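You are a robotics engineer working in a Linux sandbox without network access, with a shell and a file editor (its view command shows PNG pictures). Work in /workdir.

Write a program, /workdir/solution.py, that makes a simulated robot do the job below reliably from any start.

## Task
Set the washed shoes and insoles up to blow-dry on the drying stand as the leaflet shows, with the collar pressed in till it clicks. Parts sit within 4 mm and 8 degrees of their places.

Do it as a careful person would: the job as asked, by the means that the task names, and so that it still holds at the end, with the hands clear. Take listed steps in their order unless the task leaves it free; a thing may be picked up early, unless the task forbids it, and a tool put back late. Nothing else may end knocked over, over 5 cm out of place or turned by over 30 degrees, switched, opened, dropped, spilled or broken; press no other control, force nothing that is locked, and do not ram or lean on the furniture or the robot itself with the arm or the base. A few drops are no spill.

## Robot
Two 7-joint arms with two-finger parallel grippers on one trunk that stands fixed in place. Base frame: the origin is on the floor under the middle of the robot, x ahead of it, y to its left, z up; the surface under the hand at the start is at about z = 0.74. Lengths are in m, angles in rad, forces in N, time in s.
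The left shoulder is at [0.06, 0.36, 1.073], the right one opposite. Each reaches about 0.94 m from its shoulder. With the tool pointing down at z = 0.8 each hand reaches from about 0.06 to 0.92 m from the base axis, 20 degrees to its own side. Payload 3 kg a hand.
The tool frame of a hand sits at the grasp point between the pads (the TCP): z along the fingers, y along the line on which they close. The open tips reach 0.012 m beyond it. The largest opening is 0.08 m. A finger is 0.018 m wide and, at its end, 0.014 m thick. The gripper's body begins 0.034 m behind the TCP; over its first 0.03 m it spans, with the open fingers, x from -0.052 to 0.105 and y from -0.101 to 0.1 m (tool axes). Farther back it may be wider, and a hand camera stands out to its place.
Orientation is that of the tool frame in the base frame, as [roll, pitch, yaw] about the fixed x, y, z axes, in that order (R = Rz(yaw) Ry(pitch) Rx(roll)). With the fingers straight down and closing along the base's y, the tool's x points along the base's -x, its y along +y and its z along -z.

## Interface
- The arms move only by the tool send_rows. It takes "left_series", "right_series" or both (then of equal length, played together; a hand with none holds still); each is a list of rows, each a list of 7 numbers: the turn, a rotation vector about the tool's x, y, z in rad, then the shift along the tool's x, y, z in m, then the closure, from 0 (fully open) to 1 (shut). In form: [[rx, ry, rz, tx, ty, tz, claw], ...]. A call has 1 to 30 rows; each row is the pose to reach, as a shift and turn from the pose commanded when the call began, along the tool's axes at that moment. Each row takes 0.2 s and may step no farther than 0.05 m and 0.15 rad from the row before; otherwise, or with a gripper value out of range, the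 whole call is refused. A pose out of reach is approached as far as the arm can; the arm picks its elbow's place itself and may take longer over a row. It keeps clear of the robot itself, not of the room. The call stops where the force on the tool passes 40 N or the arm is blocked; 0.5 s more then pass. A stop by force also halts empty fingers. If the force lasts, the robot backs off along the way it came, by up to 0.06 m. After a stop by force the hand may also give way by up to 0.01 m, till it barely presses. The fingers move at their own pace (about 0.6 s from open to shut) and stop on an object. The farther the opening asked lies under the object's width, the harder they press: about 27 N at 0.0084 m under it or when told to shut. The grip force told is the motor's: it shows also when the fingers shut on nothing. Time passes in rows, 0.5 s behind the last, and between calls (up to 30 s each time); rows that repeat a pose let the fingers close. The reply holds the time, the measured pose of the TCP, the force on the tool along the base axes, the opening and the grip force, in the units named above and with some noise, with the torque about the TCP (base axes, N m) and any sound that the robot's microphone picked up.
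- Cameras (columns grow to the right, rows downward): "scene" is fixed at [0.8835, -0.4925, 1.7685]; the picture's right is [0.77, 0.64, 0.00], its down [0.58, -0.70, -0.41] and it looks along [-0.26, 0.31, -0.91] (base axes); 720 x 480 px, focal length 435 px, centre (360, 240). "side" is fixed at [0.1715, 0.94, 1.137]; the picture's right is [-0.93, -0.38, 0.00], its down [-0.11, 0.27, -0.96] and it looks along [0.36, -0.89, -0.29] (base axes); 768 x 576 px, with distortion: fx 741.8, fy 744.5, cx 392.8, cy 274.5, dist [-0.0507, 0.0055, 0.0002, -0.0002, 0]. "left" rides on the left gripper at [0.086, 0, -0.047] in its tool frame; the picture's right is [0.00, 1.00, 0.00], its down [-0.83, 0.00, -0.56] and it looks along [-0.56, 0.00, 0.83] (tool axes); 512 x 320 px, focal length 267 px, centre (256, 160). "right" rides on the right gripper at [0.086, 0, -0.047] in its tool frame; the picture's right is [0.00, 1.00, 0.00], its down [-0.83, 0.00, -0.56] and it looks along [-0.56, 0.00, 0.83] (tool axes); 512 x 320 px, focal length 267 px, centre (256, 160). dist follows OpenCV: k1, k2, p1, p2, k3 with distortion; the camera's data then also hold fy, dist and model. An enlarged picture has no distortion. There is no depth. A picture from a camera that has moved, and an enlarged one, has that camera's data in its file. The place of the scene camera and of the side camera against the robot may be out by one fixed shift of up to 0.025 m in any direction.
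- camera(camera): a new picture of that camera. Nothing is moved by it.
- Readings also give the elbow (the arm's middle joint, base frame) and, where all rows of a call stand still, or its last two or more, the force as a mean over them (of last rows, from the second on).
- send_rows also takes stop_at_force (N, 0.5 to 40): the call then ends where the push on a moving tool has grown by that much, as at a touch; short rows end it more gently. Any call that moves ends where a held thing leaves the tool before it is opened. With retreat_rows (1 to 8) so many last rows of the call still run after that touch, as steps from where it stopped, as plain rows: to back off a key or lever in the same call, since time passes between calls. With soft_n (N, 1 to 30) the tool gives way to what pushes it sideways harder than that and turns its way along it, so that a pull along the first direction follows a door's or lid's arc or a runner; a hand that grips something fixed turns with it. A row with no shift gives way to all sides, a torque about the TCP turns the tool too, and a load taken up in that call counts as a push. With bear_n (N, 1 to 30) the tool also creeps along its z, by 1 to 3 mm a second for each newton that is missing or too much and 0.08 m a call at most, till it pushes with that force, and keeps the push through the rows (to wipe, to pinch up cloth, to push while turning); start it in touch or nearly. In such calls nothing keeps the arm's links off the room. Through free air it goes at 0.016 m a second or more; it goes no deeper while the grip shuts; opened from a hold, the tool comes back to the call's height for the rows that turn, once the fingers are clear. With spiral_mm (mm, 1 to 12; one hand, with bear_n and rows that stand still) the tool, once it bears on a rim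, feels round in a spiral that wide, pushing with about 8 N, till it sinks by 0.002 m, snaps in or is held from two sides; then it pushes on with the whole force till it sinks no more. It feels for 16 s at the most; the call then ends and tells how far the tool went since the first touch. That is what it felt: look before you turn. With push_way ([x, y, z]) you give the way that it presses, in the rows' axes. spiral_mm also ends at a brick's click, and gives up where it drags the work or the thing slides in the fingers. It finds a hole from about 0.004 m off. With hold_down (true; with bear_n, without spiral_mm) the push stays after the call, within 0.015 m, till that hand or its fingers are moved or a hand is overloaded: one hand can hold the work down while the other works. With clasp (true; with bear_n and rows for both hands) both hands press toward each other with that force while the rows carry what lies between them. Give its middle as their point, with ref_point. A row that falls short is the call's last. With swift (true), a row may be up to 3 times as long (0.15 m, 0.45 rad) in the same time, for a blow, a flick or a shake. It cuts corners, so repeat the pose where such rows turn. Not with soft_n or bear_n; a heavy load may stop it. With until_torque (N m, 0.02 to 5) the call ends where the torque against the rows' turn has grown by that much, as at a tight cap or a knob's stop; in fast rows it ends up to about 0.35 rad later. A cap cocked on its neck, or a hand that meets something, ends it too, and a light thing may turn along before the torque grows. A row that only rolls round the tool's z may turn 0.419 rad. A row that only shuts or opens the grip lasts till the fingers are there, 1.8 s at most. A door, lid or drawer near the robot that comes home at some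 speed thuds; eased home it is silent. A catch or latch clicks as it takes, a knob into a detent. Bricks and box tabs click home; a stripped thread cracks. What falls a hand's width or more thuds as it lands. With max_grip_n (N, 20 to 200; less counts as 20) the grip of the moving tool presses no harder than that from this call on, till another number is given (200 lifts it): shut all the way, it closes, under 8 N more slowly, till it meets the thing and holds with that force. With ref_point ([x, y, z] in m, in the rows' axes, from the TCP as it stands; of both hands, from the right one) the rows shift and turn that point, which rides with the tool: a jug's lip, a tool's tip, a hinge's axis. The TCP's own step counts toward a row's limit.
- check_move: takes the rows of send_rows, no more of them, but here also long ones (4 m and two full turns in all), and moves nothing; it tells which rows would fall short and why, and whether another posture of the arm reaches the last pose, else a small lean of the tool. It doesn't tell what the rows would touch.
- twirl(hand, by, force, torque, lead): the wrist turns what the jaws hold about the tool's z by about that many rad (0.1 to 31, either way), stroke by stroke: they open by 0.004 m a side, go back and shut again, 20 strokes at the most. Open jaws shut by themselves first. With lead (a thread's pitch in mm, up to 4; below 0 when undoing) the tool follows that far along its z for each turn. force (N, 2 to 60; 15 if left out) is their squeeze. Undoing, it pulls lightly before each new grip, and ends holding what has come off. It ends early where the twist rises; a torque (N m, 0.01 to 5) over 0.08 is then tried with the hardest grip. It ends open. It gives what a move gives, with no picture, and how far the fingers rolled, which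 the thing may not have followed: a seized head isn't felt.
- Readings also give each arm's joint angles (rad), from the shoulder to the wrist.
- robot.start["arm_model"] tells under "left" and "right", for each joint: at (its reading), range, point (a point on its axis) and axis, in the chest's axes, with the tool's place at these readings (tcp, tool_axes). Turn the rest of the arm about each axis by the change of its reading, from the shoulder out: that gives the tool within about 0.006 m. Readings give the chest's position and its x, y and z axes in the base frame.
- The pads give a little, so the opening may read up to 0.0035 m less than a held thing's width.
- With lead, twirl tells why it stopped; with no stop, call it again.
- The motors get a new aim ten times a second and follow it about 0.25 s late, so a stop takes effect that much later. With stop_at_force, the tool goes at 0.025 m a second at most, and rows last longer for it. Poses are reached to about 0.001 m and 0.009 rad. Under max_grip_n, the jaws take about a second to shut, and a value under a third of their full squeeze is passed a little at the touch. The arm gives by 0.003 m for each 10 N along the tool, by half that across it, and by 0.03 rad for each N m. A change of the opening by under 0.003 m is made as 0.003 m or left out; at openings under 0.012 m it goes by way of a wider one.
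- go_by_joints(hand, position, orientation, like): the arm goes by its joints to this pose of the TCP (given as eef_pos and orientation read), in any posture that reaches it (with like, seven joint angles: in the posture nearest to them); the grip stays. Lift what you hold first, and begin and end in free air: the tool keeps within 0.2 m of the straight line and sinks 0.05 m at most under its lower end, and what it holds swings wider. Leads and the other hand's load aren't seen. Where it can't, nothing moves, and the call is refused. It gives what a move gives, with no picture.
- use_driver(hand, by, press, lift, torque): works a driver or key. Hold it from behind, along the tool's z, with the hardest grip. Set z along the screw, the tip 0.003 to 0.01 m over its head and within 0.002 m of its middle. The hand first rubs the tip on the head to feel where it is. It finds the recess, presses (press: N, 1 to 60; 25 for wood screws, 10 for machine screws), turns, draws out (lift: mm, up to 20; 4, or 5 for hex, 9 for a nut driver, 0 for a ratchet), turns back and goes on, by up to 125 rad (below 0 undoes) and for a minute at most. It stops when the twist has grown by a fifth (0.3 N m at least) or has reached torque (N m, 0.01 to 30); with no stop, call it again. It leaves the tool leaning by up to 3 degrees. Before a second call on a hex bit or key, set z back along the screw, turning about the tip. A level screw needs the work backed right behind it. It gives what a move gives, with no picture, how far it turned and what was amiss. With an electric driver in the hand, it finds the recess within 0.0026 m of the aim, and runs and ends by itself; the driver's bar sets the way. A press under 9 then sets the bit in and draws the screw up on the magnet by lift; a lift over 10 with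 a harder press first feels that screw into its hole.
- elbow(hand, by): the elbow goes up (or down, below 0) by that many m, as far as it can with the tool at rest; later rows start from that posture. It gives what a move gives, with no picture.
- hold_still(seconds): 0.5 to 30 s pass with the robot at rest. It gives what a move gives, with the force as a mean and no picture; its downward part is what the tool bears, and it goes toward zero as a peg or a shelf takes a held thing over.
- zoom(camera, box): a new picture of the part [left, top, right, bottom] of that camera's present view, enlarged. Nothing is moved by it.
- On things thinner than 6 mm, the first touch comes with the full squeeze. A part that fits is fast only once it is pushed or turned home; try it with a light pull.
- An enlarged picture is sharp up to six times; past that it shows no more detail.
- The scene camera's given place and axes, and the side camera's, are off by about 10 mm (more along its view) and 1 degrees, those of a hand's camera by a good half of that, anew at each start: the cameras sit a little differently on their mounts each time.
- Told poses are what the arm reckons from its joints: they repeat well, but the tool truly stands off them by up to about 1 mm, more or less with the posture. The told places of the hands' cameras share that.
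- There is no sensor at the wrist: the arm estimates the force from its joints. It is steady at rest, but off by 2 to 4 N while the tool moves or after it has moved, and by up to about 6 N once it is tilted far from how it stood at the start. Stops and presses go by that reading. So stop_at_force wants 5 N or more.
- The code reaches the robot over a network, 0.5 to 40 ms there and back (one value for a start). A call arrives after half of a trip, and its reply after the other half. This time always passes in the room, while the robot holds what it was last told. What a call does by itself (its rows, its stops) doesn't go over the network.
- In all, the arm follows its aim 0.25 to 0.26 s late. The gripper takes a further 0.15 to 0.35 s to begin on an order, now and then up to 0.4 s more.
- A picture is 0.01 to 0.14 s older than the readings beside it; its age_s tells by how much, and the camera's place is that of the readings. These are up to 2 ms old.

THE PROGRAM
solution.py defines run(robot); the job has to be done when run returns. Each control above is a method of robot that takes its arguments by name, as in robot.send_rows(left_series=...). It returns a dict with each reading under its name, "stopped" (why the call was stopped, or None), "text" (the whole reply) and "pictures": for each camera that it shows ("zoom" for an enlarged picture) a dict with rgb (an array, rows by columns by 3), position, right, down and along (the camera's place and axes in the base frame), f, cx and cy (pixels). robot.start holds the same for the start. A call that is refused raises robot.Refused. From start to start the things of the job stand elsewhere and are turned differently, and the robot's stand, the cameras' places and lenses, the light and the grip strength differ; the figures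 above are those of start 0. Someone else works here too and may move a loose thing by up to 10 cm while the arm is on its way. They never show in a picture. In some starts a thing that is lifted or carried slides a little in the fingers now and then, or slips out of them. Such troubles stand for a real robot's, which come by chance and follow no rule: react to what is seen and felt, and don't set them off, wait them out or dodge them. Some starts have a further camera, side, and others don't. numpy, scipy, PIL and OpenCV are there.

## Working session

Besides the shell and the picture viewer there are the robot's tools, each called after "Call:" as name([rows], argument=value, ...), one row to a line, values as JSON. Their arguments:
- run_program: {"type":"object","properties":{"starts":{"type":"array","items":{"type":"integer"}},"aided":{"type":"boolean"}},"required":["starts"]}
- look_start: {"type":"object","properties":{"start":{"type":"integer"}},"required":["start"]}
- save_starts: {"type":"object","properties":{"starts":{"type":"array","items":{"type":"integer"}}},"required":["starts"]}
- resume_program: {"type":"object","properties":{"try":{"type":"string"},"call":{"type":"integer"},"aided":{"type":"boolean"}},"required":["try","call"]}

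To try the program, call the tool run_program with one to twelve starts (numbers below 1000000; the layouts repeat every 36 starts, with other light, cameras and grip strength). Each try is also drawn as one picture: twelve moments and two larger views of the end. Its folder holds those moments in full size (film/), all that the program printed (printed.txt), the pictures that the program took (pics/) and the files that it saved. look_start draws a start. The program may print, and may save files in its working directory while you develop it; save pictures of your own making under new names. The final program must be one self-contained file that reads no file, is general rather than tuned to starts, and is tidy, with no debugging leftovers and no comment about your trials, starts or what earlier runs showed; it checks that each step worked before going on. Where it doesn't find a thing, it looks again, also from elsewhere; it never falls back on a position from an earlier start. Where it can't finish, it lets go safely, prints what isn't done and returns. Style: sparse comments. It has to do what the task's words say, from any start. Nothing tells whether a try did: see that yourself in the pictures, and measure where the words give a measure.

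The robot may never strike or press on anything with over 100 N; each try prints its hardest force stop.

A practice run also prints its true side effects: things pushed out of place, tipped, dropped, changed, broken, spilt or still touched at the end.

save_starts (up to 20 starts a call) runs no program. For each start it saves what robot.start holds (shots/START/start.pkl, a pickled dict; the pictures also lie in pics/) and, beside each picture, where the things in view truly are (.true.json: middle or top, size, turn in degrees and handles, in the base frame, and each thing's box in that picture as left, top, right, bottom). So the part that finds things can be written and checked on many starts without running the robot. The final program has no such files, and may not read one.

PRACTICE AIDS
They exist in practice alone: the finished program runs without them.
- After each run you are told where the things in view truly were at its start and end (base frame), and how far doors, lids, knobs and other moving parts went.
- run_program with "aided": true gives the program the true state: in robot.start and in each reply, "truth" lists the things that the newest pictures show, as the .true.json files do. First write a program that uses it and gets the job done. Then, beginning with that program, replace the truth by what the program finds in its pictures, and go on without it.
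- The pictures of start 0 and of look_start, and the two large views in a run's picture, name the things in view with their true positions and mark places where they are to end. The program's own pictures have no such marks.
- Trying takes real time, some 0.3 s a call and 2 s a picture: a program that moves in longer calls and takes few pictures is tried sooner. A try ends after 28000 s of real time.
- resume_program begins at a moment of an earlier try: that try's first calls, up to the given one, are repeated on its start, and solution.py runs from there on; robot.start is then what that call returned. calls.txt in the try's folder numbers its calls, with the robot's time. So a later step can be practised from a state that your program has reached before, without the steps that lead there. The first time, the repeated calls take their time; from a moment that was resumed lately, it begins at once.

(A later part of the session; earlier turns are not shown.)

```bash
cd /workdir; cat -n src/g_job.py | sed -n 240,470p; cat src/z_dev.py
```

```text
   240	        for arm in self.arms.values():
   241	            if arm.held:
   242	                source, holds = InHand(arm), holds + [Grasp(arm.grip, arm.grasp.width, 8, 0)]
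   243	                goal.extra += 25 * (self.tries[seat] % 3 == 2)
   244	        cost, carries = cheapest(room, holds, [source, goal])
   245	        if cost > 28:
   246	            cost, carries = cheapest(room, holds, [source, goal, *self.stations(thing, room)])
   247	        return cost, carries, holds
   248	
   249	    def watch(self, arm, thing):
   250	        """Fits the thing to a close picture, and raises Mishap if it isn't there."""
   251	        view, fits = arm.picture(thing), []
   252	        spread, least = ((0, 3, 0, 0.1, 0, 0.03), 0.3) if thing.on_edge else (None, 0.5)
   253	        for T in [thing.T @ alike for alike in thing.kind.alike]:
   254	            thing.T = T
   255	            fits.append((self.track(thing, [view], spread), thing.T))
   256	        found, thing.T = max(fits, key=first)
   257	        if found < least:
   258	            raise Mishap(f'the {thing.kind.name} is not where it was', thing)
   259	
   260	    def take(self, arm, thing, where, grasp, opening):
   261	        """Grips the thing as if it lay at where; False if it has moved so far that a new plan is needed."""
   262	        def frame():
   263	            return thing.level if thing.on_edge else thing.T
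   264	
   265	        seen_as, T = inv(frame()) @ where, where @ grasp.T
   266	        arm.opening = opening
   267	        self.go(arm, T @ shift(z=-STANDOFF))
   268	        for look in range(6):
   269	            self.watch(arm, thing)
   270	            before, T = T, frame() @ seen_as @ grasp.T
   271	            if np.greater(apart(T, where @ grasp.T), (8, 8)).any():
   272	                return False
   273	            arm.line(T @ shift(z=-45 if look else -55))
   274	            if look and np.less(apart(T, before), (2.5, 3)).all():
   275	                break
   276	        arm.settle(T @ shift(z=-45))
   277	        if arm.feel(T, 9):
   278	            raise Mishap(f'the hand met something on its way to the {thing.kind.name}', thing)
   279	        arm.open(0)
   280	        level = thing.T[2, 2] > 0.9999 and thing.kind is not INSOLE
   281	        arm.held, arm.grasp, arm.grip, arm.bias = thing, grasp, grasp.T, np.eye(4)
   282	        if not arm.grips(grasp) or abs(arm.gap - grasp.width) > 6 or self.check_grip(arm) < 0.3:
   283	            arm.held = None
   284	            arm.open(opening)
   285	            raise Mishap(f'the {thing.kind.name} is not well between the fingers', thing)
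   286	        if level and np.less(apart(arm.grip, grasp.T), (4, 4)).all():
   287	            arm.bias, arm.grip = inv(arm.grip) @ grasp.T, grasp.T
   288	        return True
   289	
   290	    def check_grip(self, arm):
   291	        """Measures how the held thing sits in the fingers and returns the share of its outline that is found."""
   292	        thing, view = arm.held, arm.picture(arm.held)
   293	        spread = (0, 1, 0, 0, 0, 0) if thing.kind is INSOLE else (2, 1, 2, 0.01, 0.06, 0.01)
   294	        thing.T = arm.T @ inv(arm.grip if thing.kind is INSOLE else arm.grasp.T)
   295	        found = fit(thing, [view], self.others(thing), NARROWING, spread, arm.T)
   296	        arm.grip = inv(thing.T) @ arm.T @ arm.bias
   297	        thing.T = arm.T @ inv(arm.grip)
   298	        return found
   299	
   300	    def call_helper(self, arm):
   301	        """Brings the other hand to where it sees the face of the held insole; False if that fails."""
   302	        helper, thing, room = self.arms[other_side(arm.side)], arm.held, self.present()
   303	        rim = apply(inv(arm.grip), thing.mesh.hull)
   304	
   305	        def rate(T):
   306	            eye = apply(inv(arm.T) @ T, CAMERA[:3, 3])
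   307	            hidden = hand_mesh(round(arm.gap)).hides(eye, rim).mean()
   308	            crowded = max(110 - room.to_other_arm(helper.side, T, WIDE, bulk(helper.side, T)), 0)
   309	            return 40 * hidden + 30 * (1 - abs(unit(eye)[1])) ** 2 + (crowded / 25) ** 2
   310	
   311	        T = room.viewpoint(helper.side, thing.middle - 15 * UP, 340, slopes=(20, 32, 44), rate=rate)[1]
   312	        if T is None:
   313	            return False
   314	        helper.opening = WIDE
   315	        with contextlib.suppress(Mishap):
   316	            self.go(helper, T)
   317	        return apart(helper.T, T)[0] < 80
   318	
   319	    def look_across(self, arm):
   320	        """Measures with the other hand how an insole sits in the fingers; its own hand sees it only edge on."""
   321	        thing, hand = arm.held, Thing(None, arm.T, hand_mesh(round(arm.gap)))
   322	        view, fits = self.arms[other_side(arm.side)].picture(thing, 30), []
   323	        start, frame = thing.T, pose(thing.T[:3, :3], arm.T[:3, 3])
   324	        for z, tilt, x in itertools.product((0, -9, -18, 9), (0, -9, 9, -18, 18), (0, -9, 9)):
   325	            thing.T = frame @ shift(x, 0, z) @ turn(y=tilt) @ inv(frame) @ start
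   326	            fits.append((fit(thing, [view], [hand, *self.others(thing)], NARROWING, (9, 0, 9, 0, 0.2, 0), frame), thing.T))
   327	            if fits[-1][0] > 0.85:
   328	                break
   329	        found, T = max(fits, key=first)
   330	        thing.T = T if found > 0.65 else start
   331	        arm.grip = inv(thing.T) @ arm.T
   332	        log('across', len(fits), round(found, 2), six(inv(frame) @ thing.T @ inv(start) @ frame), truth_of(thing))
   333	
   334	    def check_base(self, arm, base):
   335	        if self.track(base, [arm.picture()], (2, 2, 0, 0, 0, 0.006)) < 0.45:
   336	            raise Mishap(f'the {base.kind.name} is not where it was', base)
   337	
   338	    def put(self, arm, stop, where, opening):
   339	        """Carries the held thing to where, seats it and lets go."""
   340	        thing, seat, base = arm.held, stop.seat, stop.base
   341	        local = inv(base.T) @ where if base else None
   342	        short = max(local[2, 3] - seat.local[2, 3], 0) if seat else 0
   343	        depth = seat.depth - short if seat else 0
   344	        way = where[:3, 2] if depth else UP
   345	
   346	        def above(height):
   347	            return shift(*(height * way)) @ (base.T @ local if base else where) @ arm.grip
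   348	
   349	        def left():
   350	            return dot(arm.T[:3, 3] - above(0)[:3, 3], way)
   351	
   352	        def bear(force, **options):
   353	            return arm.play([arm.T] * 8, bear_n=force, push_way=(-way @ arm.T[:3, :3]).tolist(), **options)
   354	
   355	        in_place = np.less(apart(thing.T, where), NEAR).all() and left() < 4
   356	        if in_place:
   357	            arm.settle(shift(z=2) @ arm.T)
   358	        else:
   359	            arm.line(shift(z=35) @ arm.T, 8)
   360	            self.go(arm, above(depth + 35))
   361	        watched = thing.kind is INSOLE and self.call_helper(arm)
   362	        for height in (2,) if in_place else (depth + 12, depth + (12 if thing.kind is INSOLE else 5)):
   363	            if base:
   364	                self.check_base(arm, base)
   365	            self.check_grip(arm)
   366	            if watched:
   367	                self.look_across(arm)
   368	            arm.settle(above(height))
   369	        arm.feel(above(0 if short > 1 else -3), 7)
   370	        log('touch: left', round(left(), 1))
   371	        if depth and left() > 5:
   372	            bear(9, soft_n=5)
   373	            log('bear: left', round(left(), 1), 'off', six(inv(above(left())) @ arm.T))
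   374	        if depth and left() > 5 and thing.kind is not INSOLE:
   375	            bear(9, spiral_mm=3)
   376	            log('spiral: left', round(left(), 1), 'off', six(inv(above(left())) @ arm.T))
   377	        if left() > (6 if depth else 9):
   378	            arm.line(above(depth + 20), 8)
   379	            raise Mishap(f'the {thing.kind.name} does not go down into its place')
   380	        if thing.kind is COLLAR and seat:
   381	            self.clicked |= any('snap' in bear(force)['text'] for force in (seat.push, 30, 30))
   382	        elif seat and seat.push > 7:
   383	            bear(seat.push)
   384	        log('put: left', round(left(), 1))
   385	        arm.held, thing.T = None, where
   386	        if base:
   387	            thing.T = base.T @ seat.local @ turn(z=heading_of(local))
   388	        arm.open(min(opening, arm.gap + 12))
   389	        arm.line(arm.T @ shift(z=-STANDOFF), 12)
   390	        if base:
   391	            self.check_base(arm, base)
   392	        self.watch(arm, thing)
   393	        if base: log('placed', six(inv(base.T @ seat.local) @ thing.T), np.round(thing.kind.misfit(thing.T, base.T @ seat.local), 1))
   394	
   395	    def bring(self, seats):
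   396	        """Makes one carry towards filling one of the seats."""
   397	        kind = seats[0].kind
   398	        settled = [self.sitter(seat, (7, 14)) for seat in SEATS if seat.kind is kind and seat not in seats]
   399	        things = self.held() or [thing for thing in self.all(kind) if thing not in settled]
   400	        seat = max(seats, key=lambda seat: (self.stand.T @ seat.local)[0, 3])
   401	        for thing in list(things):
   402	            spot = apply(inv(self.stand.T), thing.middle)
   403	            if (abs(spot[:2]) < (170, 115)).all():
   404	                things, seat = [thing], min(seats, key=lambda seat: length(seat.local[:3, 3] - spot))
   405	        cost, carries, holds, thing = min([(*self.plan(thing, seat), thing) for thing in things], key=first)
   406	        log('plan', kind.name, round(cost, 1), len(carries))
   407	        if not carries:
   408	            raise Stuck(f'there is no way to bring the {kind.name} to its place')
   409	        source, stop, side, g = carries[0]
   410	        arm = self.use(SIDES[side])
   411	        if not arm.held:
   412	            where, opening = source.choice(side, g)
   413	            if not self.take(arm, thing, where, holds[g], opening):
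   414	                return
   415	        self.tries[seat] += stop.seat is seat
   416	        self.put(arm, stop, *stop.choice(side, g))
   417	
   418	    def recover(self, mishap):
   419	        """Backs away and takes stock."""
   420	        busy = min(self.arms.values(), key=lambda arm: arm.T[2, 3])
   421	        spot = (mishap.thing.middle if mishap.thing else busy.T[:3, 3]) * (1, 1, 0)
   422	        if mishap.thing in self.things:
   423	            self.things.remove(mishap.thing)
   424	        if busy.held and not mishap.thing:
   425	            return
   426	        if busy.T[2, 3] < 150:
   427	            busy.play(between(busy.T, shift(z=50) @ busy.T @ shift(z=-20), 12, 6), stop_at_force=15)
   428	        self.review(spot)
   429	
   430	    def undone(self, patient=True):
   431	        """The seats of the first step that isn't finished."""
   432	        steps = ([seat for seat in seats if not self.filled(seat, patient)] for seats in STEPS)
   433	        return next(filter(None, steps), [])
   434	
   435	    def work(self):
   436	        self.survey()
   437	        trouble, checked = None, False
   438	        for _ in range(45):
   439	            try:
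   440	                if trouble or self.missing():
   441	                    mishap, trouble = trouble or Mishap('something is missing'), None
   442	                    self.recover(mishap)
   443	                elif self.undone():
   444	                    checked = False
   445	                    self.bring(self.undone())
   446	                elif not checked:
   447	                    self.review(self.stand.middle)
   448	                    checked = True
   449	                else:
   450	                    break
   451	            except Mishap as mishap:
   452	                log('MISHAP', mishap)
   453	                trouble = mishap
   454	        for arm in self.arms.values():
   455	            self.park(arm)
   456	        for seat in SEATS:
   457	            t = self.sitter(seat, (30, 40)); log('END', seat.kind.name, t and np.round(seat.kind.misfit(t.T, self.stand.T @ seat.local), 1))
   458	
   459	
   460	def run(robot):
   461	    Job(robot).work()


# ---------------------------------------------------------------- development only
import pickle, time, traceback
np.set_printoptions(suppress=True, precision=2, linewidth=200)
NAMES = {'drying stand': STAND, 'leaflet': LEAFLET, 'wooden insole holder': RACK, 'wooden dryer holder': HOLDER,
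         'washed green shoe': SHOE, 'washed insole': INSOLE, 'pipe joiner': JOINER, 'air spout': SPOUT,
         'scent cartridge': CARTRIDGE, 'dryer collar': COLLAR, 'travel hair dryer': DRYER}
DEV = dict(n=0, t=0, truth={}, views=[])
LOG = open('log.txt', 'w') if __name__ != 'solution' else None
def log(*a): print('[%d %.0fs]' % (DEV['n'], DEV['t']), *a, file=LOG, flush=True)
def six(T):
    return np.r_[T[:3, 3], Rotation.from_matrix(T[:3, :3]).as_euler('xyz', degrees=True)].round(1)
def truth_of(thing):
    c = [(np.array(t['centre']) * 1000 - TABLE, t) for t in DEV.get('now') or [] if NAMES.get(t['name']) is thing.kind]
    if not c: return ''
    p, t = min(c, key=lambda c: length(c[0] - thing.middle))
    return 'truth-est %s tilt %s/%.0f' % (((p - thing.middle) @ thing.T[:3, :3]).round(1), t['tilt'], np.degrees(np.arccos(min(1, thing.T[2, 2]))))
class Spy:
    def __init__(s, robot):
        s.robot, s.start, s.Refused = robot, robot.start, robot.Refused
        s.note(robot.start)
    def note(s, r):
        DEV['t'] = r.get('time', DEV['t'])
        if r.get('truth') and r.get('pictures'):
            job = DEV.get('job')
            for t in r['truth']:
                c = np.array(t['centre']) * 1000 - TABLE
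                mine = [length(th.middle - c) for th in job.all(NAMES.get(t['name']))] if job else []
                key = (t['name'], tuple(c.round(-1)))
                if mine and min(mine) > 8 and key not in DEV['truth']:
                    DEV['truth'][key] = 1; log('TRUTH off', t['name'], round(min(mine), 1), c, t['yaw'], t['tilt'])
            DEV['now'] = r['truth']; DEV.setdefault('alltruth', []).extend(r['truth'])
    def __getattr__(s, name):
        def call(**kw):
            DEV['n'] += 1
            r = getattr(s.robot, name)(**kw)
            s.note(r)
            opts = {k: v for k, v in kw.items() if 'series' not in k}
            if name == 'send_rows':
                side = 'left' if 'left_series' in kw else 'right'
                snd = [l for l in r['text'].split('\n') if 'sound' in l.lower() or 'heard' in l.lower()]
                if 'spiral_mm' in kw: log('  SPIRAL', [l for l in r['text'].split('\n') if not l.startswith(('left', 'right', 'time', 'chest', 'truth'))][:4])
                if r['stopped'] or 'bear_n' in kw or snd:
                    log('  rows', {k: v for k, v in opts.items() if k != 'push_way'}, 'F', np.array(r[side + '_contact_force']), 'gap', r[side + '_finger_gap'], 'STOP', (r['stopped'] or '').replace('the force on the tool changed by as much as was asked; the commanded pose now lies on the row', 'FORCE#').split('#')[0][:250], snd)
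                if not r['stopped'] and 'short' in r['text']: log('  SHORT', [l[:300] for l in r['text'].split('\n') if 'short' in l])
                if False:
                    DEV['shown'] = 1; log({k: v for k, v in r.items() if k not in ('truth', 'pictures', 'arm_model') and 'left' not in k and 'right' not in k and k != 'text'}); log(r['text'][:300])
            if name == 'go_by_joints': log('  unwind', kw['hand'], r['stopped'])
            return r
        return call
_fit = fit
def fit(thing, views, others, reaches, spread, frame=None):
    before = thing.T.copy()
    q = _fit(thing, views, others, reaches, spread, frame)
    if reaches is not NARROWING: return q
    quiet = np.array_equal(spread, (9, 0, 9, 0, 0.2, 0))
    if quiet and q < DEV.get(('q', DEV['n']), 0): return q
    DEV['q', DEV['n']] = q
    if frame is None: log(' fit', thing.kind.name, len(views), 'q %.2f' % q, six(thing.T), 'moved %.1f %.1f' % apart(before, thing.T))
    elif not quiet: log(' grip', thing.kind.name, 'q %.2f' % q, 'delta', six(inv(frame) @ thing.T @ inv(before) @ frame))
    if len(views) == 1:
        v = views[0]; im = cv2.convertScaleAbs(v.rgb[..., ::-1], alpha=1.2)
        for u in v.project(v.outline(thing, others)[0])[0]: cv2.circle(im, tuple(int(x) for x in (u - 0.5) * 16), 8, (0, 0, 255), -1, cv2.LINE_AA, 4)
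        cv2.imwrite('fit_%03d_%s.jpg' % (DEV['n'], thing.kind.name[:6].strip()), im)
    return q
_cal = calibrate
def calibrate(arms, things, views, reaches):
    t0 = time.process_time(); before = [t.T.copy() for t in things]
    _cal(arms, things, views, reaches)
    log('mounts', {a.side: np.r_[a.mount[:3, 3], np.degrees(untwist(a.mount)[3:])] for a in arms}, 'cpu %.1f' % (time.process_time() - t0))
    for t, b in zip(things, before):
      if max(apart(b, t.T)) > 2.5: log('   ', t.kind.name, six(t.T), 'moved %.1f %.1f' % apart(b, t.T))
_pic = Arm.picture
def picture(s, *a):
    v = _pic(s, *a); job = DEV['job']
    DEV['views'].append(dict(n=DEV['n'], side=s.side, T=s.T, gap=s.gap, mount=s.mount, white=s.white, f=v.f, cx=v.centre[0], cy=v.centre[1],
                             png=cv2.imencode('.png', v.rgb)[1].tobytes(), truth=DEV.get('now'),
                             things=[(t.kind.name, t.T.copy(), t is s.held) for t in job.things]))
    return v
Arm.picture = picture
_init = Job.__init__
def init(s, robot):
    _init(s, robot); DEV['job'] = s
Job.__init__ = init
_open = Arm.open
def open_(s, o):
    _open(s, o); log('  open', s.side, round(o, 1), '-> gap', round(s.gap, 1), 'F', s.force, 'q', s.joints)
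Arm.open = open_
_take = Job.take
def take(s, arm, thing, where, grasp, opening):
    log('TAKE', arm.side, thing.kind.name, 'grasp', six(grasp.T @ DOWN), 'opening', opening, 'tool', six(where @ grasp.T @ DOWN))
    return _take(s, arm, thing, where, grasp, opening)
Job.take = take
_put = Job.put
def put(s, arm, stop, where, opening):
    log('PUT', six(where), 'tool', six(where @ arm.grip @ DOWN), 'F', arm.force)
    _put(s, arm, stop, where, opening)
Job.put = put
_run = run
def run(robot):
    t0 = time.time()
    try: _run(Spy(robot))
    except Exception: log(traceback.format_exc()); print(traceback.format_exc()[-120:])
    if 'truth' in robot.start:
        T = {}
        for t in robot.camera(camera='scene')['truth'] + DEV.get('now', []): T.setdefault((t['name'], tuple(t['centre'])), t)
        T = list(T.values()); st = [t for t in T if NAMES[t['name']] is STAND]; out = []
        if st:
            B = shift(*(np.array(st[0]['centre']) * 1000 - TABLE - (0, 0, 21))) @ turn(z=st[0]['yaw'])
            for seat in SEATS:
                H = B @ seat.local; want = apply(H, seat.kind.mesh.centre)
                c = [(length(np.array(t['centre']) * 1000 - TABLE - want), k) for k, t in enumerate(T) if NAMES[t['name']] is seat.kind]
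                if c:
                    d, k = min(c); t = T[k]; n = 180 if seat.kind is CARTRIDGE else 360
                    dy = 0 if seat.kind.round else (t['yaw'] - st[0]['yaw'] + n / 2) % n - n / 2
                    out.append('%s %.1f/%d/%d' % (seat.kind.name[:3], d, dy, t['tilt']))
                    log('TRUE', seat.kind.name, ((np.array(t['centre']) * 1000 - TABLE - want) @ B[:3, :3]).round(1), dy, t['tilt'])
                else: out.append(seat.kind.name[:3] + ' ?')
        print(' '.join(out)); log('TRUE', ' '.join(out))
    pickle.dump(DEV['views'], open('views.pkl', 'wb'))
    print('real %.0f robot %.0f calls %d' % (time.time() - t0, DEV['t'], DEV['n']))
```

```bash
cd /workdir; cat tools/ed.py; cat tools/off.py; cat tools/state.py; cat tools/sum.sh; cat py
```

```text
def edit(p,*pairs):
    p='/workdir/src/'+p; s=open(p).read()
    for a,b in pairs:
        assert a in s,(p,a[:70]); s=s.replace(a,b)
    open(p,'w').write(s)
def cut(p,a,b,new):
    p='/workdir/src/'+p; s=open(p).read(); i=s.index(a); j=s.index(b,i) if b else len(s)
    open(p,'w').write(s[:i]+new+s[j:])
import sys; sys.path.insert(0,'/workdir')
import pickle,warnings; warnings.filterwarnings('ignore')
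import solution as S
from solution import *
S.log=lambda *a: print(*a)
BYNAME={k.name:k for k in NAMES.values()}
class FArm: pass
def load(run,sel=lambda d:True,mount='last'):
    D=pickle.load(open(f'/workdir/runs/{run}/views.pkl','rb')); arms={}
    for side in SIDES:
        a=arms[side]=FArm(); a.side=side; a.held=None
        ms=[d['mount'] for d in D if d['side']==side]; a.mount=ms[-1] if mount=='last' and ms else np.eye(4)
    V=[]
    for i,d in enumerate(D):
        d['i']=i
        if not sel(d): continue
        a=arms[d['side']]; a.T=d['T']; a.gap=d['gap']
        v=View(a,dict(rgb=cv2.imdecode(np.frombuffer(d['png'],np.uint8),1),f=d['f'],cx=d['cx'],cy=d['cy'])); v.d=d; V.append(v)
    return arms,V
def things_of(v): return [Thing(BYNAME[n],T.copy()) for n,T,h in v.d['things']]
from tools.off import *
def job_at(run, i=-1):
    D=pickle.load(open(f'/workdir/runs/{run}/views.pkl','rb')); d=D[i]
    job=Job.__new__(Job); job.things=[Thing(BYNAME[n],T.copy()) for n,T,h in d['things']]
    job.table=Table(); job.table.clear=0
    arms,V=load(run,lambda d:d['i']<4,None)
    locate_fingers(arms['left'],V); arms['left'].white=white_of(V); job.table.measure(V)
    job.arms=arms; job.tries=dict.fromkeys(SEATS,0); job.clicked=True
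    for a in arms.values(): a.T=PARK[a.side]; a.opening=a.gap=80
    return job
#!/bin/bash
# short summary of runs
for d in /workdir/runs/$1*; do echo "== $(basename $d) $(tail -1 $d/printed.txt)"; grep -E "MISHAP|Error|Stuck|TRUE [a-z]{3} |TRUTH off|thud|unwind" $d/log.txt | cut -c1-${2:-170}; done
#!/bin/bash
cd /workdir; PYTHONPATH=/workdir:$PYTHONPATH exec python3 "$@"
```

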